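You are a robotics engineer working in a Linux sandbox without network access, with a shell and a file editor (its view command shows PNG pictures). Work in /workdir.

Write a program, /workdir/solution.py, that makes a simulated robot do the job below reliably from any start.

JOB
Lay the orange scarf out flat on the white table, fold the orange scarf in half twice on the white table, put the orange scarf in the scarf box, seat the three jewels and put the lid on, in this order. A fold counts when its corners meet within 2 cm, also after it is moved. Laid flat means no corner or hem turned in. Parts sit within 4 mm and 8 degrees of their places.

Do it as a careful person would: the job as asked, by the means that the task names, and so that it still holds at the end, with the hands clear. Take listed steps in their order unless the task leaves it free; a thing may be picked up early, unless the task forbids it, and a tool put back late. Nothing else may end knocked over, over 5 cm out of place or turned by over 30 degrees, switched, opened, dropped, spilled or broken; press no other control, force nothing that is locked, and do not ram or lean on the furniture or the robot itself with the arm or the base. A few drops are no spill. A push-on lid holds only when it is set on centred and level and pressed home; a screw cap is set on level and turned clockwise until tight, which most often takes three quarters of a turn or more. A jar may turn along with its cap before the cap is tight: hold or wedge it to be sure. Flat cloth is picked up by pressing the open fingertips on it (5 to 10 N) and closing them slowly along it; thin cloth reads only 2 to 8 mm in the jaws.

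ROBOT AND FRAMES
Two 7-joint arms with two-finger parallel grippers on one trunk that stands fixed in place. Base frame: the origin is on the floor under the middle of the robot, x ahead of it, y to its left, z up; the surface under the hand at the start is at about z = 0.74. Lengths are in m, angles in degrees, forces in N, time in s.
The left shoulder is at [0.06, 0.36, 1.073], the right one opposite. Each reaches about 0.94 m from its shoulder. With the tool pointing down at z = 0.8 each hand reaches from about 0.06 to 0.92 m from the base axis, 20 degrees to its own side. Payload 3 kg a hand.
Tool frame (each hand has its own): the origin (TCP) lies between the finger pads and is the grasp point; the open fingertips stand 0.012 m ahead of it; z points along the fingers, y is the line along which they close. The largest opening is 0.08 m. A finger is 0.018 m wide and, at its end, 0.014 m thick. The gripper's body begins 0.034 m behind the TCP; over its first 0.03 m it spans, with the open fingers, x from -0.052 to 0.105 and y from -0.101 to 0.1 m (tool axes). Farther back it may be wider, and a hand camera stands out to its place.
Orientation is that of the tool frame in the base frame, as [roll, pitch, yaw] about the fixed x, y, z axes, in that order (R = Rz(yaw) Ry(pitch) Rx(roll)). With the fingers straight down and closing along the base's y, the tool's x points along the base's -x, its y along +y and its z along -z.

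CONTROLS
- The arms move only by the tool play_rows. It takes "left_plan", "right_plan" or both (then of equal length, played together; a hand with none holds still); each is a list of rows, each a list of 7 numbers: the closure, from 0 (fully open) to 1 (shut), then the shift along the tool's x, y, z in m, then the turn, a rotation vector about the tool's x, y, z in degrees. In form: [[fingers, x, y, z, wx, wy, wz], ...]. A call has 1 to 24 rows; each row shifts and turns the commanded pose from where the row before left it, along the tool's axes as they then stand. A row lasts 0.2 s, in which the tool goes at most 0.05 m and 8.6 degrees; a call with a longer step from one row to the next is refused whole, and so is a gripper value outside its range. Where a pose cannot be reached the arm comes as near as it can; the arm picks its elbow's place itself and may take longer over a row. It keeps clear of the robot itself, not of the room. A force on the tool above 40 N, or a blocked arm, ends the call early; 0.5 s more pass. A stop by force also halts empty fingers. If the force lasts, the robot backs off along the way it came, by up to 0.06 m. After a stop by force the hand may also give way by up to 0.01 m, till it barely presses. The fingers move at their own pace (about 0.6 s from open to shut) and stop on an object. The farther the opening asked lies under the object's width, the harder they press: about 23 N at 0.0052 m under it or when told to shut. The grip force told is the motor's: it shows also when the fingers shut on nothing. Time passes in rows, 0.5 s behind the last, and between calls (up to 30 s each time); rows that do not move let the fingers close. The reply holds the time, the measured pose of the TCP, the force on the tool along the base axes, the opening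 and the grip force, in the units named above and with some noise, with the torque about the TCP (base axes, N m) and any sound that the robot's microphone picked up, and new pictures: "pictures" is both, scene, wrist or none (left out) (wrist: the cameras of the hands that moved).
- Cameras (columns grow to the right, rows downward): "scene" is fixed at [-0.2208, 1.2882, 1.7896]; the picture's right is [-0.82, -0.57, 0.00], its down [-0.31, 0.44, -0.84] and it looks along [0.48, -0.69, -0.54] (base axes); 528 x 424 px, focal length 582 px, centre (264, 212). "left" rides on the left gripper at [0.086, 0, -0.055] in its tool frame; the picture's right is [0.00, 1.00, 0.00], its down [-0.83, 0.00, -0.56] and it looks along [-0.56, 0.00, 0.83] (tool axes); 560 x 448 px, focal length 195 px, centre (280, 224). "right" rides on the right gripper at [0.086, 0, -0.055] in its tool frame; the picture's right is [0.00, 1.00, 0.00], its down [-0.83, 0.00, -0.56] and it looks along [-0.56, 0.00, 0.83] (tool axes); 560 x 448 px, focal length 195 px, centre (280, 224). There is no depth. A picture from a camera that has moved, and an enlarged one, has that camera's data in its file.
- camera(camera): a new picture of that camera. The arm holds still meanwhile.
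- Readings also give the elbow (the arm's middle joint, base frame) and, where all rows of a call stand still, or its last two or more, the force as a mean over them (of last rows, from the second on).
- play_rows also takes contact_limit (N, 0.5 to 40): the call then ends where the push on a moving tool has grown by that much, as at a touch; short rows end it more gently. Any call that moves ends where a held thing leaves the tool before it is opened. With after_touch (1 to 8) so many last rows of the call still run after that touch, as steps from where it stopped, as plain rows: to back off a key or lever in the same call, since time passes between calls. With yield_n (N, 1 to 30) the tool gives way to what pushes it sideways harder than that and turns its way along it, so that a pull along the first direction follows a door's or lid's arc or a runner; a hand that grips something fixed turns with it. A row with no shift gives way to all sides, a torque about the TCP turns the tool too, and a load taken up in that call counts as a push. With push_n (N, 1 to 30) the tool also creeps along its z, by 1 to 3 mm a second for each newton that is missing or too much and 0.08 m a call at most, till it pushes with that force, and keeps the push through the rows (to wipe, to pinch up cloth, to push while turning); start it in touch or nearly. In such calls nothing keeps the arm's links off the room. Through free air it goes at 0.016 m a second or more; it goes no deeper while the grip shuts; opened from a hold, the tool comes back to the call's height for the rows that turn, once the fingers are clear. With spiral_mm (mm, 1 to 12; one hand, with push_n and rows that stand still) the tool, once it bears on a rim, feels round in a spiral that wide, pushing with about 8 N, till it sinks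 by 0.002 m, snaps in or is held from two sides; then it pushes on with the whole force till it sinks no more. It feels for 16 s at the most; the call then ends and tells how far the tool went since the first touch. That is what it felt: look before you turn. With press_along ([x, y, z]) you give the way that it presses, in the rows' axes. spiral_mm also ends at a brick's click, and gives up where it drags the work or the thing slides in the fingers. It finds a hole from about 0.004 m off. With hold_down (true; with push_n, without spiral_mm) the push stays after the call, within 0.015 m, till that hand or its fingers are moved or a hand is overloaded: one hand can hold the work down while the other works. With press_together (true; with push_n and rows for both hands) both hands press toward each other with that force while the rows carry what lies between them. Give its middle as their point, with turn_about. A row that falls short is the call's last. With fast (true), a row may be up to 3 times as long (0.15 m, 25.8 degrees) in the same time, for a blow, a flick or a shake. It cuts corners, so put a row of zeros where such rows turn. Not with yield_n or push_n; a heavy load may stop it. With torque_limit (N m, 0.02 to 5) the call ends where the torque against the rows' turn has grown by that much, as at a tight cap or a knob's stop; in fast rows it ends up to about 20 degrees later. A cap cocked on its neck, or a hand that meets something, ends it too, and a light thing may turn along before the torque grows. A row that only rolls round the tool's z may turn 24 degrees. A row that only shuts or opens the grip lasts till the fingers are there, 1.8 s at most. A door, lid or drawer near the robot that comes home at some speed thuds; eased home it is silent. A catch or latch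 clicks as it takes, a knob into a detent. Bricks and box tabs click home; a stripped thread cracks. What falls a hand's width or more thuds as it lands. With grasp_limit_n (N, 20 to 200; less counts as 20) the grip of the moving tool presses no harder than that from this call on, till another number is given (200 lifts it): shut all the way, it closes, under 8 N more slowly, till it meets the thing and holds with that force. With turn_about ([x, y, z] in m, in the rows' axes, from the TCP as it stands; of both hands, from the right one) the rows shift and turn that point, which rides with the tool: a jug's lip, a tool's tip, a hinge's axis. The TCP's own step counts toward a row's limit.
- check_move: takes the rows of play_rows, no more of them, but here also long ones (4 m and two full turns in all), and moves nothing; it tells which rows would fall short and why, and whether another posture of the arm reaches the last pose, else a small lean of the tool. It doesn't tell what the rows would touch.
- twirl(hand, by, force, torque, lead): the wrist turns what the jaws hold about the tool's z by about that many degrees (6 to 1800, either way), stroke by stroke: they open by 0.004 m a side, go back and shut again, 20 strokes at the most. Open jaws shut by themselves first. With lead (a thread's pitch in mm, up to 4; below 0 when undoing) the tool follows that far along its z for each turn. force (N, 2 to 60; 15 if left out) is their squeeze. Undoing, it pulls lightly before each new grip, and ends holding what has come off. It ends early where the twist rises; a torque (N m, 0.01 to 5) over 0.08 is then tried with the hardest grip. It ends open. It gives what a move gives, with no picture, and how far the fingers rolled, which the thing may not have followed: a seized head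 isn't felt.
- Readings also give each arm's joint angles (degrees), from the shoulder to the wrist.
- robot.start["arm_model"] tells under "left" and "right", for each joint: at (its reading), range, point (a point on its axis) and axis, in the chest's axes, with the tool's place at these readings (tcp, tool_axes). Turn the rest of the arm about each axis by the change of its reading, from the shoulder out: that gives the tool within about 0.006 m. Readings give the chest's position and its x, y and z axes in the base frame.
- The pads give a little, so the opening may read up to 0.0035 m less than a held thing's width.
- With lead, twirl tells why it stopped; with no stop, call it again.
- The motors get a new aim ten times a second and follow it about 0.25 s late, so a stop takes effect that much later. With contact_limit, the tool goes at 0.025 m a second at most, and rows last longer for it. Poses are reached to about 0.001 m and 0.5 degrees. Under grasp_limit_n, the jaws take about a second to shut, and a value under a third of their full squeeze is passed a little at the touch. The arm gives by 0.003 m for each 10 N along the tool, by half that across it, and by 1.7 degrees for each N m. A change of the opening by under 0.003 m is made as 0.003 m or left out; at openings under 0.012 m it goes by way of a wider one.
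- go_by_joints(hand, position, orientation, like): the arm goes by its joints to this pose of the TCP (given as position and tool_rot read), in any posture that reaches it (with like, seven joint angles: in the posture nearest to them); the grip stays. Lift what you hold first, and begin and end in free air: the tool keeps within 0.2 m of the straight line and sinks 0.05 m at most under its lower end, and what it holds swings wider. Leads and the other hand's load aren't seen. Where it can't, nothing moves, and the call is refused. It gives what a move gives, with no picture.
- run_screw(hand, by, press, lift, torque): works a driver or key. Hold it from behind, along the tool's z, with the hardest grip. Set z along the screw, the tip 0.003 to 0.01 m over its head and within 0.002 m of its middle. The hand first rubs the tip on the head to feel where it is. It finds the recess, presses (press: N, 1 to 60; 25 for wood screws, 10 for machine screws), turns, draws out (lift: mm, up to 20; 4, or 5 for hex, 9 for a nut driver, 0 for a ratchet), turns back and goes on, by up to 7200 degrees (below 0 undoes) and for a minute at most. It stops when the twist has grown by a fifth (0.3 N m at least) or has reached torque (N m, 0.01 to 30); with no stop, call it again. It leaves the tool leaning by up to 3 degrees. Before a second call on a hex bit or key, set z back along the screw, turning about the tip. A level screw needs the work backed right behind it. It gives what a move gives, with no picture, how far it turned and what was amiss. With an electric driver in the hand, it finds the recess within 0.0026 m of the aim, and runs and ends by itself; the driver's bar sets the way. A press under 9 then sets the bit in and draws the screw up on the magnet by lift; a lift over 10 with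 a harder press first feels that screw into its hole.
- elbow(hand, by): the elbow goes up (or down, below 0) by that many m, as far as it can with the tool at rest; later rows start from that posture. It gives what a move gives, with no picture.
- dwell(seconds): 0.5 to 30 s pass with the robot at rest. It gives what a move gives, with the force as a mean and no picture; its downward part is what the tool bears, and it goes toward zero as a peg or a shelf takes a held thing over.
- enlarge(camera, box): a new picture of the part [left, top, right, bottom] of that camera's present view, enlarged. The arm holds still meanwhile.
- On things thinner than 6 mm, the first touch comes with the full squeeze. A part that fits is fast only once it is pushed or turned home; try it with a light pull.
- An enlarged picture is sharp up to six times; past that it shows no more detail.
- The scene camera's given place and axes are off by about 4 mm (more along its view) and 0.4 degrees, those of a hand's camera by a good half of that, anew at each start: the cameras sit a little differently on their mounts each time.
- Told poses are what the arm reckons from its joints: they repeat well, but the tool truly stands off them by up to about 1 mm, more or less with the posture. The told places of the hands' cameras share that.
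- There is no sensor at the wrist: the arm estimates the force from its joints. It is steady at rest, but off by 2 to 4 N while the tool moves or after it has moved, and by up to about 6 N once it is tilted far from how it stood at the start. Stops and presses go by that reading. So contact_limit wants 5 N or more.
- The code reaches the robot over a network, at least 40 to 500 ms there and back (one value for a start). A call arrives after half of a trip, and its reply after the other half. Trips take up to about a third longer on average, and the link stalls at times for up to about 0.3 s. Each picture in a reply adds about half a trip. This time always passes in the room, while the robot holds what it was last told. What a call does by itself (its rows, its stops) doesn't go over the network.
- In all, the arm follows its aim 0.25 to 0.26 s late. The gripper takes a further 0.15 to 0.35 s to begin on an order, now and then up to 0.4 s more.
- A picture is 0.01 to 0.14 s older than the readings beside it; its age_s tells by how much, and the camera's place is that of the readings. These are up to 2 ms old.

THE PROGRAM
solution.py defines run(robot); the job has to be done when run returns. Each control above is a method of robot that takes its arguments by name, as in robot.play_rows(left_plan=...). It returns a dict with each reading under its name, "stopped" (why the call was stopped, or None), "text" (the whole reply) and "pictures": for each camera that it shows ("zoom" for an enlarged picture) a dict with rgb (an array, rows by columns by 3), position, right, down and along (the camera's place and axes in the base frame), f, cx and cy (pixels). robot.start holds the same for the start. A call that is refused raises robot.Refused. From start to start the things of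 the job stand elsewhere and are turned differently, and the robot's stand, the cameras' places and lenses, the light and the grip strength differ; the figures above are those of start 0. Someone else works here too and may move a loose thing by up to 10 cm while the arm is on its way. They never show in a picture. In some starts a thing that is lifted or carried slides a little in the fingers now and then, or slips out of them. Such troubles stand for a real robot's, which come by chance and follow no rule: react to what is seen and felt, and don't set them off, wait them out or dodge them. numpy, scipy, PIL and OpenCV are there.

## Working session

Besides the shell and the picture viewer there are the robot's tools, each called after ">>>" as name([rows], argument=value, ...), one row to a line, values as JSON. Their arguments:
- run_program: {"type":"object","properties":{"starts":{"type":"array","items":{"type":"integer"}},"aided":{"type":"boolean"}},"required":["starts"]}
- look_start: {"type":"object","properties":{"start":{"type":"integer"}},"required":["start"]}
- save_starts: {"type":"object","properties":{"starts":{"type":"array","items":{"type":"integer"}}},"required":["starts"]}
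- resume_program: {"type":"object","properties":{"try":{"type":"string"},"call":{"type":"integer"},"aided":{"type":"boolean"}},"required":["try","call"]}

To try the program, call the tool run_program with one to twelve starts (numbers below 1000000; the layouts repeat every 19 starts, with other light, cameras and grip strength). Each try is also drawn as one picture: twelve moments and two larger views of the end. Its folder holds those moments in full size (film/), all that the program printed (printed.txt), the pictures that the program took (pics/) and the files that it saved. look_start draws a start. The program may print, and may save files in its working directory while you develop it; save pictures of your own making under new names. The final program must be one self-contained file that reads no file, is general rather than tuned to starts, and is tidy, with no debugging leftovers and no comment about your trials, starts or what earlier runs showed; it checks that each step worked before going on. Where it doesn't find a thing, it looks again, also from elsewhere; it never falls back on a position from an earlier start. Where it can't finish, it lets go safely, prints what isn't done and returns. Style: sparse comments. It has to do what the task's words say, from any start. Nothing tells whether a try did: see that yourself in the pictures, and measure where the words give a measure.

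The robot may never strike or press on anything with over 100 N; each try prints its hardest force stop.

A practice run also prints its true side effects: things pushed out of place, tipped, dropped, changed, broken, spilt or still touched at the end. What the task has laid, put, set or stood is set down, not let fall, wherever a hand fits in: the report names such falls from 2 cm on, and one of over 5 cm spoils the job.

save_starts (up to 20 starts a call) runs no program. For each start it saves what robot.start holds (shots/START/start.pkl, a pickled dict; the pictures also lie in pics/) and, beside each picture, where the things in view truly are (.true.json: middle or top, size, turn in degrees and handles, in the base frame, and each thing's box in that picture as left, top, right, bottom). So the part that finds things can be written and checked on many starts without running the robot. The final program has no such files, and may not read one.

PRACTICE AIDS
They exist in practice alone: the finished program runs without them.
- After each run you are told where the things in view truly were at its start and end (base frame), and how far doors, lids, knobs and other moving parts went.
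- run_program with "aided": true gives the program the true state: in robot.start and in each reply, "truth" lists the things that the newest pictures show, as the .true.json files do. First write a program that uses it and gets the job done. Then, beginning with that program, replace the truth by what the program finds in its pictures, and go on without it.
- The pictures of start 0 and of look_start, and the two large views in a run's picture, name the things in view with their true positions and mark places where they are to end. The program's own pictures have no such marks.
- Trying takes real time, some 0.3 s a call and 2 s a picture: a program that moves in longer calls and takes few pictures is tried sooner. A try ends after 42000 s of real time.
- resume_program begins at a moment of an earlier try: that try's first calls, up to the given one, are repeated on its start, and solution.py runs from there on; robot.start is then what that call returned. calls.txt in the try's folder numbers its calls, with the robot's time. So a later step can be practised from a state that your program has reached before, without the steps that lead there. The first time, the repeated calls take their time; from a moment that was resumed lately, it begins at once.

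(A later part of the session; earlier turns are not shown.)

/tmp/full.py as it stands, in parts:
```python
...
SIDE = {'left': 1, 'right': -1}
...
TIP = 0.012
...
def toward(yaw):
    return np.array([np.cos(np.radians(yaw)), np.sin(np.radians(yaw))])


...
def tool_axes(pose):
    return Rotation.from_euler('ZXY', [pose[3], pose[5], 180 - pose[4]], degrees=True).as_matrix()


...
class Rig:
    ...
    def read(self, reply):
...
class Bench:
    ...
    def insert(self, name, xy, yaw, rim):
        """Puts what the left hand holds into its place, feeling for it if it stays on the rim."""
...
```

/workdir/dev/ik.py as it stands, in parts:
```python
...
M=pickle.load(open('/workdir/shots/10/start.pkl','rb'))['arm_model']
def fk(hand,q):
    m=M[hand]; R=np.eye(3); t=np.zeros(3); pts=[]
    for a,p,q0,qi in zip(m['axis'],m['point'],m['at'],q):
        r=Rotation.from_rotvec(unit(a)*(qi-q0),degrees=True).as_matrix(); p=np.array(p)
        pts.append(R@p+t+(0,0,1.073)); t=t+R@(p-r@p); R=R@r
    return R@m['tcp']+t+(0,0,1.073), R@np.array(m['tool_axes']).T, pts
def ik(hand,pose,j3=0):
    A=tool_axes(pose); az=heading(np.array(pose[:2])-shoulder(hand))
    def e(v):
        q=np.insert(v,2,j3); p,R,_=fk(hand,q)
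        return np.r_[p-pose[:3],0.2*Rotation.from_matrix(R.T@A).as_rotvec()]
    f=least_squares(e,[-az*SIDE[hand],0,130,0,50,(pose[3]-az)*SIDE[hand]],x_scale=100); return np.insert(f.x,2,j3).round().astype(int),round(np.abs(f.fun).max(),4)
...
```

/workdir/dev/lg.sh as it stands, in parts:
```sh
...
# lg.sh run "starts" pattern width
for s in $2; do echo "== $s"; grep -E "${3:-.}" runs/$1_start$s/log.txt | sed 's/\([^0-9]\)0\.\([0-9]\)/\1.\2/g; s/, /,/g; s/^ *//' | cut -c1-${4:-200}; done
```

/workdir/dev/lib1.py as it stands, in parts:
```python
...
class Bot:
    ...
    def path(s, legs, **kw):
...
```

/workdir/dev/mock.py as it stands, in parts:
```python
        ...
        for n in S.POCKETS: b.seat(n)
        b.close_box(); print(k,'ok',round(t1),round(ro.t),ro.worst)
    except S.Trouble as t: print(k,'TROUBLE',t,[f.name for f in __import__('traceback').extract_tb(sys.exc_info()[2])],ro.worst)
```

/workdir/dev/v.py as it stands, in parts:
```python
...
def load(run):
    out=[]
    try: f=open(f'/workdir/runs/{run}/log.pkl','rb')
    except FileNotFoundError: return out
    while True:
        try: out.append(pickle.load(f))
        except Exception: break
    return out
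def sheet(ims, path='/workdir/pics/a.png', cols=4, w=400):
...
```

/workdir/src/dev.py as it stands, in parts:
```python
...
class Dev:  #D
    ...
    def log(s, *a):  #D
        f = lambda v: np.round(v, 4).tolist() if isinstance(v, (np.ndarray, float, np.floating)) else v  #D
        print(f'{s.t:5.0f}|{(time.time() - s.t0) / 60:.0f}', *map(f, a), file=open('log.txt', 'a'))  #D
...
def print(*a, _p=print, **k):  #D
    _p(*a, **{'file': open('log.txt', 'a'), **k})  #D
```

```bash
cd /workdir && cat > dev/s.py <<'EOF'
# s.py run starts(comma|all) regex [width] [maxtrouble]: compact log
import sys,re,glob
run,starts,pat=sys.argv[1:4]; W=int(sys.argv[4]) if len(sys.argv)>4 else 130; MT=int(sys.argv[5]) if len(sys.argv)>5 else 3
ds=sorted(glob.glob(f'/workdir/runs/{run}_start*'),key=lambda d:int(d.split('start')[-1]))
for d in ds:
    k=d.split('start')[-1]
    if starts!='all' and k not in starts.split(','): continue
    print('==',k); n=0; last=None
    for l in open(d+'/log.txt'):
        l=l.strip(); n+='TROUBLE' in l
        if n>MT: print('...'); break
        if not re.search(pat,l): continue
        if 'K' not in pat[-1:]: l=re.sub(r' T \[\[.*\]\] ',' ',l)
        l=re.sub(r'(?<![0-9])0\.(\d)',r'.\1',l).replace(', ',',').replace("'",'').replace('"','')
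        for a,b in (('out of reach,approached as far as the arm can','OOR'),(' (1 is at the shoulder)',''),('; the commanded pose is now the measured one',''),('   TEXT ',''),('run,fold_and_pack,',''),(' (the readings are from after the stop)',''),('the force on the tool passed its limit at','force'),('left','L'),('right','R')): l=l.replace(a,b)
        key=re.sub(r'[\d.]','',l)[:22]
        if 'OOR' in l and key==last: continue
        last=key; print(l[:W])
EOF
python3 dev/s.py 032 60,61,62,63,64,65,66,67 "watch|TROUBLE|slid|scooped|CAP|CRASH|TEXT|laid|packed" 120 2; head -c 1500 runs/032_start58/calls.txt | tail -c 500; ls runs/032_start58
```

```text
== 60
115|5 watch .21 sides [244,140,231,87] miss [0,8,21,26] -15 .2 d [67,81,111,129,139,172]
122|6 [stopped in row 2 (L hand): force 40 N]
214|27 watch .931 sides [352,332,345,308] miss [8,7,3,0] -6 .89 d [288,335,347,350,440,491]
224|29 slid .3479 .91 d [298,338,346,346,446,491]
233|30 scooped {L: .0016,R: .0016} .93 d [304,338,338,344,444,490]
252|35 [R hand OOR: row 3 (row 3: joint 4 at its end; short by .006 m and 1.0 degrees)]
252|35 TROUBLE a hand did not reach its pose [lay_flat,watch,park,play] {L: [.348,.159,.87,-90.069,-.122,34.7],R: [.35,-
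257|35 [R hand OOR: row 1 (row 1: the arm would meet the robots body; short by .024 m and 5.0 degrees)]
259|35 [L hand OOR: row 1 (row 1: joint 4 at its end; short by .006 m and 1.0 degrees),R hand OOR: row 1 (row 1: the arm
270|35 watch 1.022 sides [349,358,352,350] miss [3,3,6,2] 0 .97 d [346,350,351,352,490,499]
298|40 watch .464 sides [356,164,359,152] miss [0,0,0,3] 0 .49 d [5,7,346,349,351,354]
317|42 scooped {L: .0797,R: .0025} .5 d [6,9,346,349,352,355]
343|49 [L hand OOR: row 11 (row 11: joint 1 at its end; short by .022 m and .0 degrees)]
343|49 TROUBLE a hand did not reach its pose [second_fold,haul,play] {L: [.573,-.052,.961,-179.966,9.9,.197],R: [.425,-.
356|52 [L hand OOR: row 3 (row 3: joint 1 at its end; short by .043 m and 2.0 degrees)]
382|54 watch .192 sides [191,197,101,164] miss [27,20,22,0] 30 .18 d [17,32,36,36,66,72]
475|75 CAP
== 61
72|3 watch .258 sides [282,147,206,124] miss [20,32,22,7] 7 .21 d [68,81,106,110,113,151]
195|33 [L hand OOR: row 1 (row 1: the arm would meet the other arm; short by .011 m and 3.0 degrees)]
228|41 watch .623 sides [259,310,220,321] miss [14,2,1,0] -3 .59 d [168,178,229,241,269,353]
336|66 watch .897 sides [366,304,316,356] miss [16,7,6,22] -2 .87 d [265,335,339,354,451,461]
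347|67 slid .3526 .94 d [327,337,340,352,469,489]
350|67 [R hand OOR: row 8 (row 8: joint 4 at its end; short by .009 m and 7.0 degrees)]
350|67 TROUBLE a hand did not reach its pose [lay_flat,lay_again,grip_overhang,play] {L: [.332,.099,.845,-90.345,-.399,5
356|68 [R hand OOR: row 2 (row 2: the arm would meet the robots body; short by .03 m and .0 degrees)]
369|68 TROUBLE a hand did not reach its pose [run,prepare,survey,play] {L: [.332,.098,.901,-90.344,-.398,59.799],R: [.34
373|68 [R hand OOR: row 1 (row 1: the arm would meet the robots body; short by .032 m and .0 degrees)]
...
== 62
53|2 TROUBLE the ring was missed [clear_with_L,move,take_jewel,grip] {L: [.479,-.114,.766,-63.1,.1,.0],R: [.359,-.598,1.
86|3 [stopped in row 6 (L hand): the held thing L the tool]
86|3 TROUBLE stopped in row 6 (L hand): the held thing L the tool [clear_with_L,move,set_down,carry,play] {L: [.494,.197
157|6 watch .252 sides [310,195,205,195] miss [52,19,73,10] -13 .21 d [60,82,109,109,126,157]
206|17 [stopped in row 11 (R hand): the held thing L the tool]
...
== 63
66|3 TROUBLE the round brooch was missed [clear_with_L,move,take_jewel,grip] {L: [.579,-.145,.76,-58.997,.5,.3],R: [.36,
110|5 watch .237 sides [253,100,247,137] miss [7,3,27,23] -36 .21 d [71,83,99,160,185,204]
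202|27 watch .491 sides [517,215,202,206] miss [8,24,2,0] 33 .5 d [27,310,323,325,336,496]
300|53 watch .452 sides [481,169,198,219] miss [17,0,0,0] 37 .46 d [49,295,317,336,338,484]
306|53 [stopped in row 1 (L hand): force 40 N]
307|53 [stopped in row 1 (L hand): force 40 N]
308|54 [stopped in row 2 (L hand): force 40 N]
390|72 watch .885 sides [351,313,333,317] miss [8,21,0,0] -5 .84 d [279,307,327,332,399,479]
400|73 slid .3211 .93 d [305,328,331,339,419,499]
403|73 [L hand OOR: row 6 (row 6: joint 4,6 at its end; short by .006 m and 4.0 degrees)]
403|73 TROUBLE a hand did not reach its pose [lay_flat,lay_again,grip_overhang,play] {L: [.353,.158,.836,-90.425,-.797,4
406|73 [L hand OOR: row 1 (row 1: the arm would meet the robots body; short by .032 m and .0 degrees)]
...
== 64
89|4 watch .214 sides [293,100,184,127] miss [4,8,11,9] -29 .2 d [98,99,102,108,160,170]
126|12 [stopped in row 4 (R hand): the held thing L the tool]
126|12 TROUBLE stopped in row 4 (R hand): the held thing L the tool [clear_with_R,move,set_down,carry,play] {L: [.561,.4
239|42 [stopped in row 3 (L hand): force 40 N]
257|45 watch .842 sides [278,359,310,345] miss [7,10,18,0] -6 .81 d [208,287,332,344,379,452]
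355|67 watch .806 sides [352,267,309,345] miss [16,15,0,6] 4 .77 d [278,291,314,350,426,447]
366|69 slid .3423 .85 d [293,308,326,346,443,456]
375|70 scooped {L: .0017,R: .0017} .87 d [291,310,326,340,441,455]
403|74 watch 1.021 sides [347,352,352,358] miss [2,7,0,3] 0 .98 d [340,346,349,356,490,493]
410|75 CAP
== 65
44|2 TROUBLE the ring was missed [clear_with_L,move,take_jewel,grip] {L: [.481,-.029,.764,-57.399,.3,.2],R: [.357,-.597,
86|4 watch .225 sides [219,136,205,110] miss [4,10,7,9] -16 .21 d [71,91,112,116,118,142]
215|33 watch .865 sides [356,314,327,305] miss [4,12,0,0] -3 .83 d [252,313,323,352,409,467]
226|34 slid .3483 .97 d [334,340,348,352,482,489]
230|35 [R hand OOR: row 11 (row 11: the arm would meet the robots body; short by .008 m and .0 degrees)]
230|35 TROUBLE a hand did not reach its pose [lay_flat,lay_again,grip_overhang,play] {L: [.382,.227,.729,-90.449,-.402,6
239|35 [R hand OOR: row 8 (row 8: joint 2,4 at its end; short by .025 m and 5.0 degrees)]
241|35 [L hand OOR: row 5 (row 5: joint 5,6 at its end; short by .02 m and 6.0 degrees)]
...
== 66
60|2 watch .234 sides [236,148,222,122] miss [27,43,28,21] -15 .19 d [70,86,114,116,151,164]
103|11 [stopped in row 4 (R hand): the held thing L the tool]
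103|11 TROUBLE stopped in row 4 (R hand): the held thing L the tool [clear_with_R,move,take_jewel,grip,play] {L: [.561,.
251|43 watch .93 sides [351,326,349,316] miss [6,7,10,0] -4 .89 d [286,330,343,348,438,484]
261|45 slid .3416 .92 d [288,340,346,350,439,494]
265|45 [L hand OOR: row 8 (row 8: joint 4 at its end; short by .004 m and 3.0 degrees)]
265|45 TROUBLE a hand did not reach its pose [lay_flat,lay_again,grip_overhang,play] {L: [.336,.203,.843,-89.245,.545,56
268|45 [L hand OOR: row 2 (row 2: the arm would meet the robots body; short by .013 m and .0 degrees)]
...
== 67
66|3 watch .243 sides [276,157,251,115] miss [14,10,39,8] -22 .21 d [88,92,112,133,171,187]
178|29 watch .789 sides [367,279,292,319] miss [25,10,0,2] -5 .76 d [255,270,319,349,378,466]
187|30 slid .348 .86 d [281,305,329,344,416,469]
189|30 [L hand OOR: row 4 (row 4: the arm would meet the robots body; short by .009 m and 8.0 degrees)]
189|30 TROUBLE a hand did not reach its pose [lay_flat,lay_again,grip_overhang,play] {L: [.374,.171,.828,-90.096,.54,22.
197|30 [L hand OOR: row 6 (row 6: joint 5,6 at its end; short by .017 m and 3.0 degrees)]
201|31 TROUBLE a hand did not reach its pose [run,prepare,survey,play] {L: [.367,.338,.955,-55.218,.723,14.599],R: [.378
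204|31 [L hand OOR: row 1 (row 1: joint 5,6 at its end; short by .026 m and 5.0 degrees)]
...
106.0 s play_rows
54 108.9 s play_rows
55 110.6 s play_rows
56 113.5 s play_rows
57 115.8 s play_rows
58 119.0 s play_rows
59 119.4 s enlarge
60 123.9 s play_rows
61 125.8 s play_rows
62 135.9 s play_rows
63 137.7 s play_rows
64 138.2 s enlarge
65 141.9 s play_rows
66 144.2 s play_rows
67 146.7 s play_rows
68 147.1 s enlarge
69 150.9 s play_rows
70 151.3 s enlarge
71 156.9 s play_rows
72 157.3 s enlarge
73 159.3 s play_rows
74 161.5 s play_rows
75 163.7 s play_rows
76 165.6 s play_rows
77 167.0 calls.txt
film
film.png
log.pkl
log.txt
pics
printed.txt
solution.py
```

```bash
cd /workdir && cat dev/ik.py; python3 - <<'EOF'
import pickle
s=pickle.load(open('/workdir/shots/0/start.pkl','rb'))
for h in ('left','right'):
    m=s['arm_model'][h]
    print(h,m if h=='left' else '')
EOF
grep -h untwist runs/032_start*/log.txt | cut -c1-100 | head -12
```

```text
import pickle,numpy as np
exec(open('/workdir/src/a_base.py').read())
M=pickle.load(open('/workdir/shots/10/start.pkl','rb'))['arm_model']
def fk(hand,q):
    m=M[hand]; R=np.eye(3); t=np.zeros(3); pts=[]
    for a,p,q0,qi in zip(m['axis'],m['point'],m['at'],q):
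        r=Rotation.from_rotvec(unit(a)*(qi-q0),degrees=True).as_matrix(); p=np.array(p)
        pts.append(R@p+t+(0,0,1.073)); t=t+R@(p-r@p); R=R@r
    return R@m['tcp']+t+(0,0,1.073), R@np.array(m['tool_axes']).T, pts
def ik(hand,pose,j3=0):
    A=tool_axes(pose); az=heading(np.array(pose[:2])-shoulder(hand))
    def e(v):
        q=np.insert(v,2,j3); p,R,_=fk(hand,q)
        return np.r_[p-pose[:3],0.2*Rotation.from_matrix(R.T@A).as_rotvec()]
    f=least_squares(e,[-az*SIDE[hand],0,130,0,50,(pose[3]-az)*SIDE[hand]],x_scale=100); return np.insert(f.x,2,j3).round().astype(int),round(np.abs(f.fun).max(),4)
if __name__=='__main__':
    for p in ([.421,.157,.804,0,38,0],[.43,.21,.78,0,30,0],[.43,.21,.78,0,24,0],[.41,.21,.78,0,24,0],[.46,.21,.78,0,30,0],[.43,-.1,.8,0,40,0],[.43,-.1,.8,0,32,0],[.43,.21,.78,20,30,0],[.43,.21,.78,-20,30,0],[.49,.02,1.13,0,0,0],[.34,.15,1.0,-90,0,0]):
        print(p,*ik('left',np.array(p)))
    print(ik('right',np.array([.59,.21,.78,180,10,0])),ik('right',np.array([.56,-.22,1.027,0,0,0])),ik('right',np.array([.56,-.22,1.027,90,0,0])))
left {'at': [2.52, -9.07, 4.11, 135.7, 0.85, 53.38, 6.09], 'range': [[-164.0, 164.0], [-99.0, 99.0], [-164.0, 164.0], [6.0, 174.0], [-164.0, 164.0], [-33.0, 179.0], [-209.0, 119.0]], 'point': [[0.06, 0.36, 0.0], [0.06, 0.36, 0.0], [0.0102, 0.3622, 0.3121], [0.0912, 0.3527, 0.325], [0.4463, 0.3136, 0.162], [0.4463, 0.3136, 0.162], [0.5338, 0.3042, 0.0549]], 'axis': [[0.0, 0.0, -1.0], [0.044, 0.999, 0.0], [0.1574, -0.0069, -0.9875], [0.1146, 0.9934, 0.0113], [-0.7978, 0.0852, 0.5969], [0.1058, 0.9944, -0.0006], [0.0006, 0.0006, 1.0]], 'slides': [False, False, False, False, False, False, False], 'tcp': [0.5337, 0.3042, -0.0451], 'tool_axes': [[-1.0, -0.0003, 0.0006], [-0.0003, 1.0, -0.0006], [-0.0006, -0.0006, -1.0]]}
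right 
  290|52 untwist left [-79.5, -39.4, 99.0] [40.8, 13.8, 0.3]
  323|59 untwist right [-68.4, -32.7, 83.1] [21.2, -2.4, -0.2]
  229|29 untwist left [-70.3, -47.5, 76.3] [21.5, -3.8, 3.8]
  127|17 untwist right [-50.3, -25.5, 73.8] [24.9, -6.8, 2.2]
  166|27 untwist left [-70.8, -45.4, 81.0] [22.2, 0.5, 7.6]
  115|5 untwist left [-37.3, -18.5, 64.8] [32.5, -7.1, 1.5]
  355|51 untwist right [32.8, -61.7, -60.2] [-37.4, -27.8, -1.4]
  372|54 untwist left [33.5, -62.4, -60.7] [-37.2, -27.5, -1.4]
  457|71 untwist left [-72.7, -54.2, 76.9] [21.0, -1.1, 7.4]
  144|19 untwist right [-56.9, -39.6, 72.8] [20.9, -10.4, 1.0]
  188|31 untwist left [-37.6, 18.1, 78.5] [30.8, 4.7, 3.3]
  225|22 untwist right [-133.6, -31.5, 122.3] [-3.3, 18.9, 0.2]
```

```bash
cd /workdir && cat > dev/ik2.py <<'EOF'
exec(open('/workdir/dev/ik.py').read().split("if __name__")[0])
def sl(hand,x,y,z,tilt,flip=1):
    d,a=TIP*toward(tilt); return np.array([x-a,y,z+d,-90*SIDE[hand]*flip,0,SIDE[hand]*tilt*flip])
def solve(hand,pose,q0,fix=2):
    A=tool_axes(pose); q0=np.array(q0,float)
    def e(v):
        p,R,_=fk(hand,np.insert(v,fix,q0[fix])); return np.r_[p-pose[:3],0.2*Rotation.from_matrix(R.T@A).as_rotvec()]
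    f=least_squares(e,np.delete(q0,fix),x_scale=100,method='lm',max_nfev=200); return np.insert(f.x,fix,q0[fix]),np.abs(f.fun).max()
def family(hand,pose,seeds=6):
    rg=np.array(M[hand]['range']); rng=np.random.default_rng(0); out=[]
    for q7 in range(-200,120,20):
        got=[]
        for _ in range(seeds):
            q0=rng.uniform(*rg.T); q0[3]=150; q0[6]=q7
            q,err=solve(hand,pose,q0,6)
            q[:6]=(q[:6]+180)%360-180
            if q[1]<0: q[:3]=(q[0]+360)%360-180,-q[1],(q[2]+360)%360-180
            if err<1e-4 and not any(np.abs(q-g).max()<2 for g in got): got.append(q)
        for q in got:
            mg=np.minimum(q-rg[:,0],rg[:,1]-q)[[1,3,4,5,6]].min()
            if mg>0: P=fk(hand,q)[2]; out.append((q.round().astype(int),int(mg),P[3].round(2),P[4].round(2)))
    return out
if __name__=='__main__':
    for tilt in (60,45):
        for y in (0.16,0.23):
            print('tilt',tilt,'y',y)
            for o in family('left',sl('left',.371-.03,y,.725,tilt)): print('  ',*o)
EOF
time python3 dev/ik2.py
```

```text
tilt 60 y 0.16
   [ 141   77  -51  146 -138    7 -200] 9 [-0.15  0.11  1.1 ] [0.17 0.08 0.86]
   [ 144   82  -49  143 -152    3 -180] 12 [-0.16  0.12  1.06] [0.15 0.07 0.83]
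   [163  96 -32 146 136   8 -80] 2 [-0.22  0.23  0.97] [0.11 0.18 0.76]
   [134  80 -31 162  39 -32   0] 0 [-0.13  0.1   1.06] [0.15 0.25 0.83]
   [-58  93  35 165 160 104  20] 3 [0.26 0.6  0.99] [0.17 0.24 0.86]
   [143  85 -37 165  20 -28  20] 4 [-0.16  0.13  1.04] [0.17 0.24 0.86]
   [149  90 -43 166  -1 -27  40] 5 [-0.18  0.15  1.01] [0.18 0.23 0.88]
   [ -24   62   48  165 -158  103   60] 6 [0.36 0.43 1.17] [0.19 0.2  0.9 ]
   [155  96 -48 165 -22 -29  60] 3 [-0.19  0.17  0.99] [0.19 0.2  0.9 ]
   [   3   42   39  162 -139   89   80] 12 [0.32 0.29 1.26] [0.19 0.18 0.91]
   [  63   31   -4  158 -126   63  100] 15 [0.17 0.15 1.3 ] [0.19 0.14 0.91]
tilt 60 y 0.23
   [ 135   71  -45  155 -138   20 -200] 9 [-0.12  0.09  1.12] [0.17 0.15 0.86]
   [ 143   80  -43  152 -148   13 -180] 15 [-0.16  0.12  1.07] [0.15 0.14 0.83]
   [ 149   86  -40  150 -160    9 -160] 3 [-0.19  0.15  1.03] [0.14 0.15 0.81]
   [172  99 -21 152 149  13 -80] 0 [-0.23  0.29  0.95] [0.11 0.25 0.76]
   [-100   95   19  166  138   73    0] 3 [0.03 0.67 0.97] [0.15 0.32 0.83]
   [-74  82  29 169 152  90  20] 5 [0.19 0.66 1.04] [0.17 0.31 0.86]
   [  -8   41   34  169 -153   91   80] 4 [0.32 0.35 1.27] [0.19 0.25 0.91]
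   [  39   31    7  166 -139   75  100] 7 [0.24 0.21 1.3 ] [0.19 0.21 0.91]
tilt 45 y 0.16
   [ 123   57  -51  147 -160   13 -200] 4 [-0.05  0.08  1.2 ] [0.21 0.08 0.9 ]
   [ 139   74  -46  147  164   12 -140] 0 [-0.14  0.11  1.1 ] [0.15 0.09 0.84]
   [ 146   80  -43  149  152   15 -120] 12 [-0.18  0.13  1.07] [0.13 0.12 0.83]
   [ 156   88  -41  151  142   22 -100] 11 [-0.21  0.18  1.02] [0.12 0.14 0.82]
   [170  98 -37 155 135  33 -80] 0 [-0.23  0.26  0.96] [0.12 0.18 0.82]
   [ -46   70   55  165 -158   89   40] 6 [0.32 0.54 1.14] [0.23 0.23 0.92]
   [ -27   48   54  163 -144   76   60] 11 [0.33 0.42 1.25] [0.24 0.2  0.93]
   [  10   28   31  160 -136   57   80] 14 [0.26 0.28 1.32] [0.25 0.18 0.94]
   [  72   27  -21  156 -134   39  100] 18 [0.15 0.17 1.32] [0.25 0.14 0.94]
tilt 45 y 0.23
   [ 119   55  -48  157 -162   24 -200] 2 [-0.03  0.08  1.21] [0.21 0.15 0.9 ]
   [ 152   85  -37  157  162   24 -120] 2 [-0.2   0.17  1.03] [0.13 0.19 0.83]
   [ 163   92  -32  158  154   29 -100] 6 [-0.23  0.23  0.99] [0.12 0.21 0.82]
   [ -39   43   49  169 -157   71   60] 5 [0.3  0.47 1.27] [0.24 0.27 0.93]
   [  -6   27   32  166 -150   60   80] 7 [0.27 0.34 1.32] [0.25 0.25 0.94]
   [  50   23  -10  164 -147   48  100] 10 [0.2  0.22 1.33] [0.25 0.21 0.94]
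real	0m10.374s
user	0m10.280s
sys	0m0.076s
```

```bash
cd /workdir && cat > dev/ik3.py <<'EOF'
exec(open('/workdir/dev/ik2.py').read().split("if __name__")[0])
def best(pose):
    rg=np.array(M['left']['range']); out=[]
    q=np.array([40,28,5,160,-140,55,90.])
    for sgn in (1,-1):
        q=np.array([40,28,5,160,-140,55,90.])
        for q7 in 90+sgn*np.arange(0,100,8):
            q[6]=q7; q2,err=solve('left',pose,q,6)
            if err>1e-4: break
            q=q2; mg=np.minimum(q-rg[:,0],rg[:,1]-q)[:6].min(); out.append((int(mg),q.round().astype(int).tolist(),fk('left',q)[2][3].round(2).tolist(),fk('left',q)[2][4].round(2).tolist()))
    a=[o for o in out if o[1][6]<116]; b=[o for o in out if o[2][1]>.13]
    return max(a,default=None),max(b,default=None)
for tilt in (60,45,35):
  for y in (.09,.16,.23,.30):
    for az in (0,20):
        p=sl('left',.371-.03,y,.725,tilt); p[3]+=az
        a,b=best(p); print(tilt,y,az,a,'|',b and b[:2])
EOF
python3 dev/ik3.py; cd /tmp/w; sed -i "s/print(k,'ok',/print(k,'ok',round(e,3),round(y,3),/" /workdir/dev/mock.py; python3 /workdir/dev/mock.py 0 1 2 3 4 5 6 7 8 9 10 11 12 13 14 15 16 17 18 | cut -d' ' -f1,3,4 | tr '\n' ';'
```

```text
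0 0.421 -0.057;1 0.371 0.031;2 0.371 -0.016;3 0.371 0.0;4 0.371 -0.063;5 0.421 -0.03;6 0.371 0.021;7 0.421 -0.034;8 0.421 0.068;9 0.371 0.049;10 0.371 0.025;11 0.421 -0.061;12 0.371 -0.138;13 0.421 -0.006;14 0.421 -0.021;15 0.371 -0.012;16 0.421 -0.095;17 0.421 -0.119;18 0.371 -0.078;Traceback (most recent call last):
  File "/workdir/dev/ik3.py", line 1, in <module>
    exec(open('/workdir/dev/ik2.py').read().split("if __name__")[0])
    ~~~~^^^^^^^^^^^^^^^^^^^^^^^^^^^^^^^^^^^^^^^^^^^^^^^^^^^^^^^^^^^^
  File "<string>", line 1
    exec(open('/workdir/dev/ik.py').read().split("
                                                 ^
SyntaxError: unterminated string literal (detected at line 1)
```

```bash
cd /workdir && sed -i '1s/.*/from ik import */' dev/ik2.py && sed -i '1s/.*/from ik2 import */' dev/ik3.py && python3 dev/ik3.py
```

```text
60 0.09 0 (28, [128, 59, -52, 145, -110, 18, 114], [-0.07, 0.09, 1.19], [0.19, 0.05, 0.9]) | (23, [53, 32, 9, 151, -119, 65, 90])
60 0.09 20 None | None
60 0.16 0 (18, [105, 42, -37, 155, -121, 42, 114], [0.04, 0.1, 1.26], [0.19, 0.12, 0.9]) | (15, [55, 31, 2, 159, -127, 66, 98])
60 0.16 20 (20, [25, 37, 30, 153, -109, 78, 90], [0.27, 0.22, 1.28], [0.2, 0.11, 0.91]) | (20, [25, 37, 30, 153, -109, 78, 90])
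60 0.23 0 (10, [79, 35, -21, 164, -133, 60, 114], [0.14, 0.13, 1.29], [0.19, 0.19, 0.9]) | (8, [56, 32, -6, 165, -136, 69, 106])
60 0.23 20 (17, [110, 48, -44, 157, -105, 30, 114], [0.02, 0.08, 1.24], [0.21, 0.15, 0.9]) | (13, [34, 32, 14, 160, -116, 72, 98])
60 0.3 0 (3, [57, 36, -14, 170, -147, 74, 114], [0.21, 0.16, 1.28], [0.19, 0.26, 0.9]) | (3, [57, 36, -14, 170, -147, 74, 114])
60 0.3 20 (9, [68, 35, -20, 164, -122, 58, 114], [0.18, 0.14, 1.29], [0.21, 0.22, 0.9]) | (9, [68, 35, -20, 164, -122, 58, 114])
45 0.09 0 (30, [112, 45, -49, 143, -128, 15, 114], [0.02, 0.09, 1.26], [0.24, 0.05, 0.94]) | (25, [72, 28, -16, 149, -122, 37, 90])
45 0.09 20 None | None
45 0.16 0 (20, [97, 35, -40, 153, -137, 28, 114], [0.08, 0.12, 1.3], [0.24, 0.12, 0.94]) | (19, [85, 30, -31, 155, -135, 34, 106])
45 0.16 20 (26, [117, 54, -57, 148, -110, 3, 114], [-0.01, 0.08, 1.22], [0.26, 0.1, 0.94]) | (20, [59, 25, -8, 154, -109, 41, 90])
45 0.23 0 (12, [80, 29, -33, 162, -148, 40, 114], [0.14, 0.16, 1.31], [0.24, 0.19, 0.94]) | (12, [80, 29, -33, 162, -148, 40, 114])
45 0.23 20 (17, [94, 36, -43, 157, -125, 25, 114], [0.1, 0.12, 1.29], [0.26, 0.17, 0.94]) | (15, [79, 29, -33, 158, -123, 33, 106])
45 0.3 0 (2, [63, 28, -30, 168, -161, 50, 114], [0.19, 0.19, 1.32], [0.24, 0.26, 0.94]) | (3, [76, 32, -36, 167, -161, 47, 122])
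45 0.3 20 (10, [69, 29, -32, 163, -139, 39, 114], [0.18, 0.18, 1.32], [0.26, 0.24, 0.94]) | (11, [81, 34, -40, 162, -140, 33, 122])
35 0.09 0 (31, [95, 36, -41, 142, -133, 11, 106], [0.09, 0.12, 1.29], [0.28, 0.07, 0.95]) | (28, [76, 29, -25, 145, -125, 20, 90])
35 0.09 20 None | None
35 0.16 0 (21, [67, 25, -22, 153, -140, 26, 98], [0.17, 0.19, 1.33], [0.29, 0.15, 0.95]) | (21, [67, 25, -22, 153, -140, 26, 98])
35 0.16 20 (27, [102, 42, -51, 146, -123, 4, 114], [0.07, 0.1, 1.27], [0.3, 0.11, 0.95]) | (24, [89, 33, -41, 150, -114, 14, 98])
35 0.23 0 (13, [28, 20, 2, 161, -151, 36, 90], [0.22, 0.27, 1.34], [0.29, 0.23, 0.95]) | (13, [28, 20, 2, 161, -151, 36, 90])
35 0.23 20 (19, [82, 31, -41, 154, -136, 18, 114], [0.14, 0.15, 1.31], [0.3, 0.18, 0.95]) | (19, [82, 31, -41, 154, -136, 18, 114])
35 0.3 0 (0, [-8, 20, 18, 166, -165, 41, 82], [0.25, 0.36, 1.34], [0.29, 0.31, 0.95]) | (0, [-8, 20, 18, 166, -165, 41, 82])
35 0.3 20 (13, [63, 26, -34, 160, -149, 28, 114], [0.19, 0.2, 1.33], [0.3, 0.25, 0.95]) | (13, [63, 26, -34, 160, -149, 28, 114])
```

```bash
cd /workdir && python3 dev/s.py 032 all "apex|K" 200 3 | sed 's/ d \[.*//' | grep -v "^\.\.\."; python3 dev/v.py 032_57 032_59 | cut -c1-900
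```

```text
== 57
191|28 apex [.605,-.0218] 59.163 .2454 -170.4891 .3046 T [[.495,-.273,.749],[.607,-.018,.741],[.508,.136,.741],[.545,-.14,.741]] .3
211|34 apex [.622,-.0408] 53.3108 .2388 -177.428 .2949 T [[.489,-.274,.75],[.624,-.038,.741],[.519,.135,.741],[.548,-.145,.741]] .31
239|41 apex [.635,-.0568] 48.3741 .2345 177.8248 .2965 T [[.485,-.274,.75],[.637,-.054,.741],[.527,.122,.748],[.549,-.147,.741]] .31
373|70 apex [.618,-.0788] 53.7335 .233 178.9 .279 T [[.469,-.276,.758],[.62,-.077,.741],[.548,.117,.741],[.518,-.129,.745]] .32
== 58
229|29 apex [.629,.0313] 46.4396 .2843 -177.8066 .29 T [[.409,.272,.748],[.627,.034,.744],[.419,-.175,.767],[.628,.033,.746]] .45
== 59
166|27 apex [.61,-.0261] 49.7431 .2778 171.449 .3531 T [[.435,.178,.754],[.581,-.006,.741],[.43,-.238,.788],[.584,-.011,.752]] .41
273|55 apex [.637,-.0451] 42.7333 .2792 175.5625 .3023 T [[.459,.151,.745],[.636,-.041,.742],[.424,-.234,.752],[.624,-.023,.743]] .43
== 60
178|19 apex [.6435,.0155] 47.3908 .3136 -175.3273 .2908 T [[.397,.227,.742],[.643,.016,.744],[.434,-.215,.772],[.493,-.043,.741]] .5
457|71 apex [.6365,.0115] 47.8505 .3071 179.5544 .3248 T [[.639,.019,.741],[.439,-.221,.762],[.594,-.01,.741],[.356,.217,.744]] .53
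== 61
188|31 apex [.5225,-.1583] 50.3629 .1447 175.3297 .3629 T [[.444,.111,.743],[.462,-.103,.754],[.432,-.27,.772],[.466,-.142,.741]] .24
297|59 apex [.6235,-.0603] 41.7555 .2583 177.571 .2942 T [[.63,-.064,.741],[.438,-.244,.792],[.518,.016,.741],[.472,.144,.741]] .44
== 62
333|51 apex [.724,.0091] 40.0936 .3162 173.8491 .3009 T [[.49,-.199,.76],[.679,.032,.741],[.504,.144,.741],[.726,.009,.741]] .41
354|56 apex [.73,-.0039] 37.574 .3127 169.0776 .2984 T [[.49,-.199,.76],[.688,.023,.741],[.521,.167,.742],[.732,-.003,.741]] .46
== 63
168|19 apex [.613,.0325] 51.674 .293 174.566 .3425 T [[.434,.248,.764],[.615,.034,.741],[.433,-.197,.768],[.586,.05,.743]] .43
262|44 apex [.636,.0095] 46.4737 .2958 177.9397 .3093 T [[.397,.249,.747],[.637,.011,.742],[.426,-.205,.794],[.604,.017,.741]] .42
352|64 apex [.634,.0285] 49.3376 .3109 -178.3457 .2869 T [[.391,.259,.741],[.635,.031,.742],[.407,-.215,.755],[.567,.003,.741]] .48
== 64
219|36 apex [.6773,-.1039] 26.6105 .2175 157.5346 .2282 T [[.484,-.237,.752],[.662,-.099,.769],[.434,.133,.746],[.672,.043,.744]] .45
316|59 apex [.6703,-.0269] 49.3485 .2897 -173.8215 .2841 T [[.559,-.068,.741],[.494,-.247,.789],[.67,-.023,.741],[.464,.184,.749]] .4
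== 65
176|24 apex [.679,.0544] 41.4005 .2654 176.5215 .3369 T [[.476,-.124,.756],[.679,.057,.741],[.477,.267,.757],[.552,.125,.745]] .47
== 66
212|36 apex [.648,.0512] 44.0514 .3026 178.8207 .2926 T [[.424,.287,.741],[.646,.052,.746],[.423,-.166,.756],[.596,.045,.741]] .51
== 67
144|22 apex [.603,.0357] 51.467 .2748 -172.9487 .3104 T [[.418,-.186,.754],[.605,.037,.741],[.501,.156,.741],[.569,.007,.75]] .36
== 68
170|26 apex [.6995,-.0627] 40.7002 .2891 175.6453 .3097 T [[.48,-.262,.761],[.701,-.063,.741],[.479,.194,.741],[.639,.013,.745]] .53
032_57 0:survey@2 1:survey@2 2:survey@6 3:measure@16 4:measure@19 5:measure@23 6:measure@30 7:measure@33 8:measure@36 9:choose_work_area@41 10:close_look@43 11:close_look@66 12:outline@89 13:pinch@107 14:survey@117 15:survey@120 16:measure@126 17:outline@159 18:pinch@174 19:outline@191 20:pinch@204 21:outline@211 22:pinch@231 23:outline@239 24:pinch@262 25:outline@290 26:pinch@304 27:outline@323 28:pinch@338 29:outline@344 30:pinch@356 31:outline@373 32:pinch@386
032_59 0:survey@2 1:survey@2 2:survey@5 3:measure@13 4:measure@17 5:measure@20 6:measure@27 7:measure@30 8:measure@33 9:choose_work_area@37 10:close_look@40 11:outline@58 12:pinch@76 13:survey@85 14:survey@87 15:measure@92 16:outline@127 17:pinch@146 18:outline@166 19:pinch@179 20:outline@201 21:pinch@213 22:outline@227 23:pinch@239 24:outline@244 25:pinch@258 26:outline@273 27:pinch@290 28:outline@312 29:pinch@328 30:outline@342 31:pinch@354
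```

```bash
cd /workdir && cat > dev/tag.py <<'EOF'
# tag.py run starts regex [offset,offset] : the pictures taken just before log lines that match
import sys,re,glob
sys.path[:0]=['/workdir/dev']; from v import load,sheet
run,starts,pat=sys.argv[1:4]; kw=dict(a.split('=') for a in sys.argv[4:]); offs=[int(o) for o in kw.pop('o','0').split(',')]; top=int(kw.pop('n',99)); ims=[]
for d in sorted(glob.glob(f'/workdir/runs/{run}_start*'),key=lambda d:int(d.split('start')[-1])):
    k=d.split('start')[-1]
    if starts!='all' and k not in starts.split(','): continue
    P=load(d.split('/')[-1]); n=0
    for l in open(d+'/log.txt'):
        if re.search(pat,l) and n<top:
            n+=1; t=float(l.split('|')[0]); i=max(j for j,p in enumerate(P) if p['t']<=t+.6)
            ims+=[(P[i+o]['pic']['rgb'],f"{k}:{i+o} {P[i+o]['tag']} {P[i+o]['t']:.0f}") for o in offs if i+o<len(P)]
sheet(ims,**{k:int(v) for k,v in kw.items()})
EOF
cat dev/top.py | head -20; python3 dev/tag.py 032 57,58,59,60,61,63,64,67 " apex " o=0,1 cols=6 w=290 n=2
```

```text
# top.py run:idx ... -> rectified top views (dev)
import sys, numpy as np
sys.path[:0]=['/workdir/dev']; from v import load, sheet
exec(open('/workdir/src/a_base.py').read())
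ims=[];kw={'cols':4,'w':450}; half=0.24
for a in sys.argv[1:]:
    if '=' in a:
        k,v=a.split('=')
        if k=='half': half=float(v)
        else: kw[k]=int(v)
        continue
    run,_,sel=a.partition(':'); r,s=run.split('_'); P=load(f'{r}_start{s}')
    for x in sel.split(','):
      for i in ([int(x)] if x.lstrip('-').isdigit() else [i for i,p in enumerate(P) if p['tag']==x]):
        p=P[i]; v=View(p['pic'],p['white'],p['mount']); t=p['truth']['orange scarf']
        c=np.array(t['centre'][:2]); g=Frame(c).grid((half*1.6*1.05,half*2*1.05),half/450)[::-1,::-1]
        im=v.sample(raised(g,TABLE+.002)).copy()
        for q in t['own_corners']:
            ij=np.unravel_index(np.argmin(span(g,q)),g.shape[:2]); cv2.circle(im,(int(ij[1]),int(ij[0])),5,(0,0,255) if q[2]<.747 else (0,255,255),2)
        ims.append((im,f"{s}:{i} {p['tag']} {p['t']:.0f} open {t['lies_open']}"))
```

View /workdir/pics/a.png

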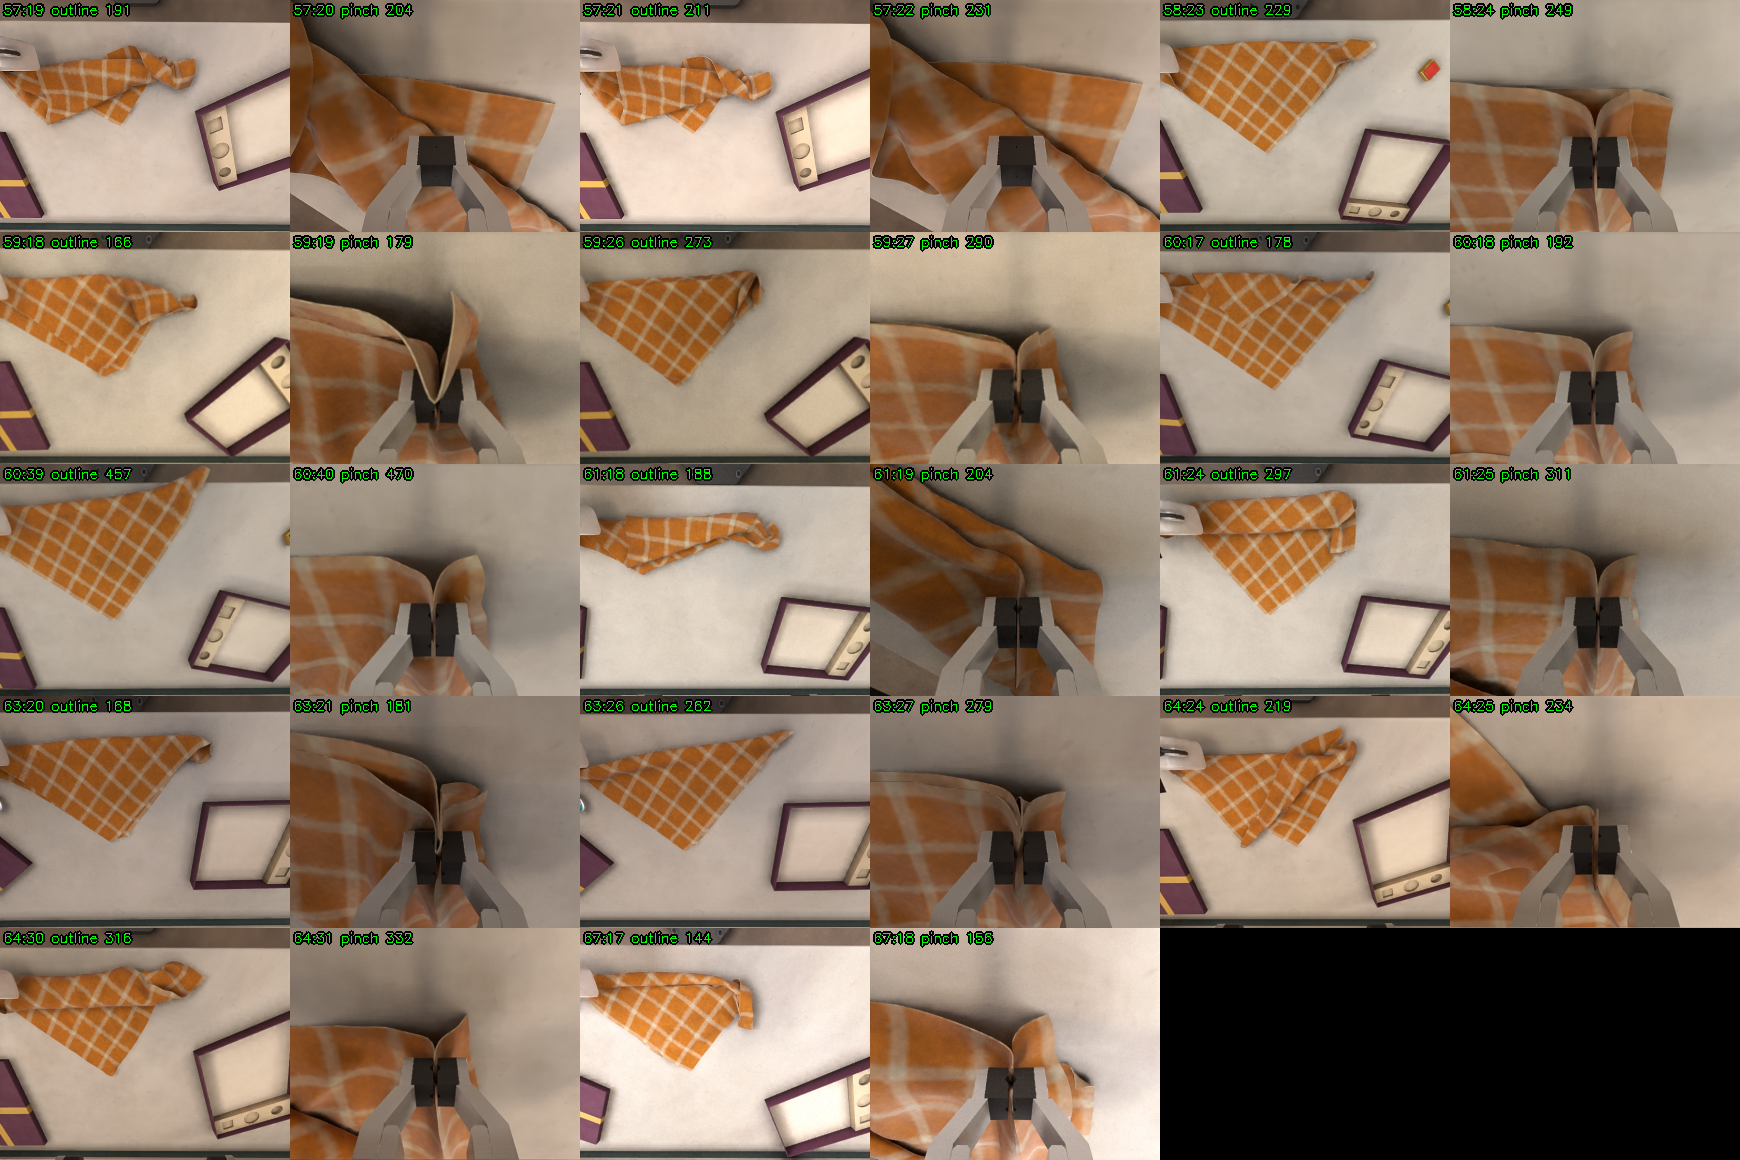

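```bash
cd /workdir && cat > dev/apex.py <<'EOF'
import sys,re,glob,json,numpy as np
for run in sys.argv[1:]:
  for d in sorted(glob.glob(f'/workdir/runs/{run}_start*')):
    out=[]
    for l in open(d+'/log.txt'):
        m=re.search(r'\[\[.*\]\]',l)
        if ' apex ' in l:
            c=np.array(json.loads(re.sub(r'(?<!\d)\.','0.',m.group(0)))); i=np.argmax(c[:,0]); 
            out.append('A%d'%(1000*np.linalg.norm(c[i]-c[(i+2)%4]))); st=1
        elif ' pinched ' in l and out and out[-1][0]=='A': out.append('w'+re.search(r"'left': ([\d.e-]+)",l).group(1)[2:])
        elif ' watch ' in l and out and out[-1][0]=='w': out.append('=> '+l[m.end():].split()[0]+';')
        elif 'TROUBLE' in l and out and out[-1][0]=='w': out.append('T;')
    print(d.split('/')[-1],*out)
EOF
python3 dev/apex.py 026 032; python3 dev/top.py cols=6 w=290 032_57:17 032_58:21 032_59:16 032_60:15 032_61:16 032_63:18 032_64:22 032_65:outline 032_67:15 032_68:outline >/dev/null; python3 dev/tag.py 032 all " trail " o=0 cols=6 w=290 n=3
```

```text
026_start38 A61 w0022 => 0.94;
026_start39 A22 w0114 A16 w0023 => 0.49; A80 w0023 => 0.91; A191 w0023 => 0.97; A34 w008 A28 w0023 => 0.93; A31 w0023 => 0.84; A41 w0023
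026_start40 A18 w002 => 0.95;
026_start41 A14 w002 => 0.96; A41 w0031 A33 w0027 A29 w002 T; A283 w0018 T; A25 w0022
026_start42 A182 w0019 => 0.59; A21 w0026 A20 w0029 A17 w0038 T; A60 w0022 => 0.88; A29 w0016 => 0.73; A38 w0022
026_start44 A70 w0022 => 0.96; A31 w0029 A32 w0022 => 0.51; A21 w0022 => 0.48; A35 w0022 => 0.72; A55 w0022 => 0.97;
026_start45 A66 w0024 => 0.97; A43 w0022 => 0.97; A35 w0022 => 0.98; A50 w0022 => 0.97; A140 w0024 => 0.84;
026_start46 A186 w0022 T; A31 w0029 A27 w0068 A35 w0032 T; A29 w0022 => 0.83; A77 w0022 => 0.95; A79 w0018 => 0.96;
026_start49 A120 w0026 A121 w0019 => 0.9; A49 w0021 T;
026_start51 A31 w0023 => 0.93; A45 w0019 => 0.97; A99 w0021 => 0.83;
026_start52 A109 w002 T; A47 w002 => 0.96; A30 w0023 => 0.97; A63 w0029 A43
026_start55 A30 w002 => 0.88;
032_start57 A136 w0 A131 w0 A128 w0024 => 0.3; A114 w002
032_start58 A2 w0024 => 0.87;
032_start59 A12 w0021 => 0.53; A21 w0034 => 0.46;
032_start60 A161 w002 => 0.89; A53 w002
032_start61 A41 w0017 => 0.59; A137 w002 => 0.87;
032_start62 A52 w0 A51 w0021 => 0.46;
032_start63 A33 w0025 => 0.5; A33 w0047 => 0.46; A73 w002 => 0.84;
032_start64 A144 w0028 => 0.81; A119 w0022 => 0.77;
032_start65 A144 w002 => 0.83;
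032_start66 A50 w002 => 0.89;
032_start67 A47 w0023 => 0.76;
032_start68 A98 w0022 => 0.75;
```

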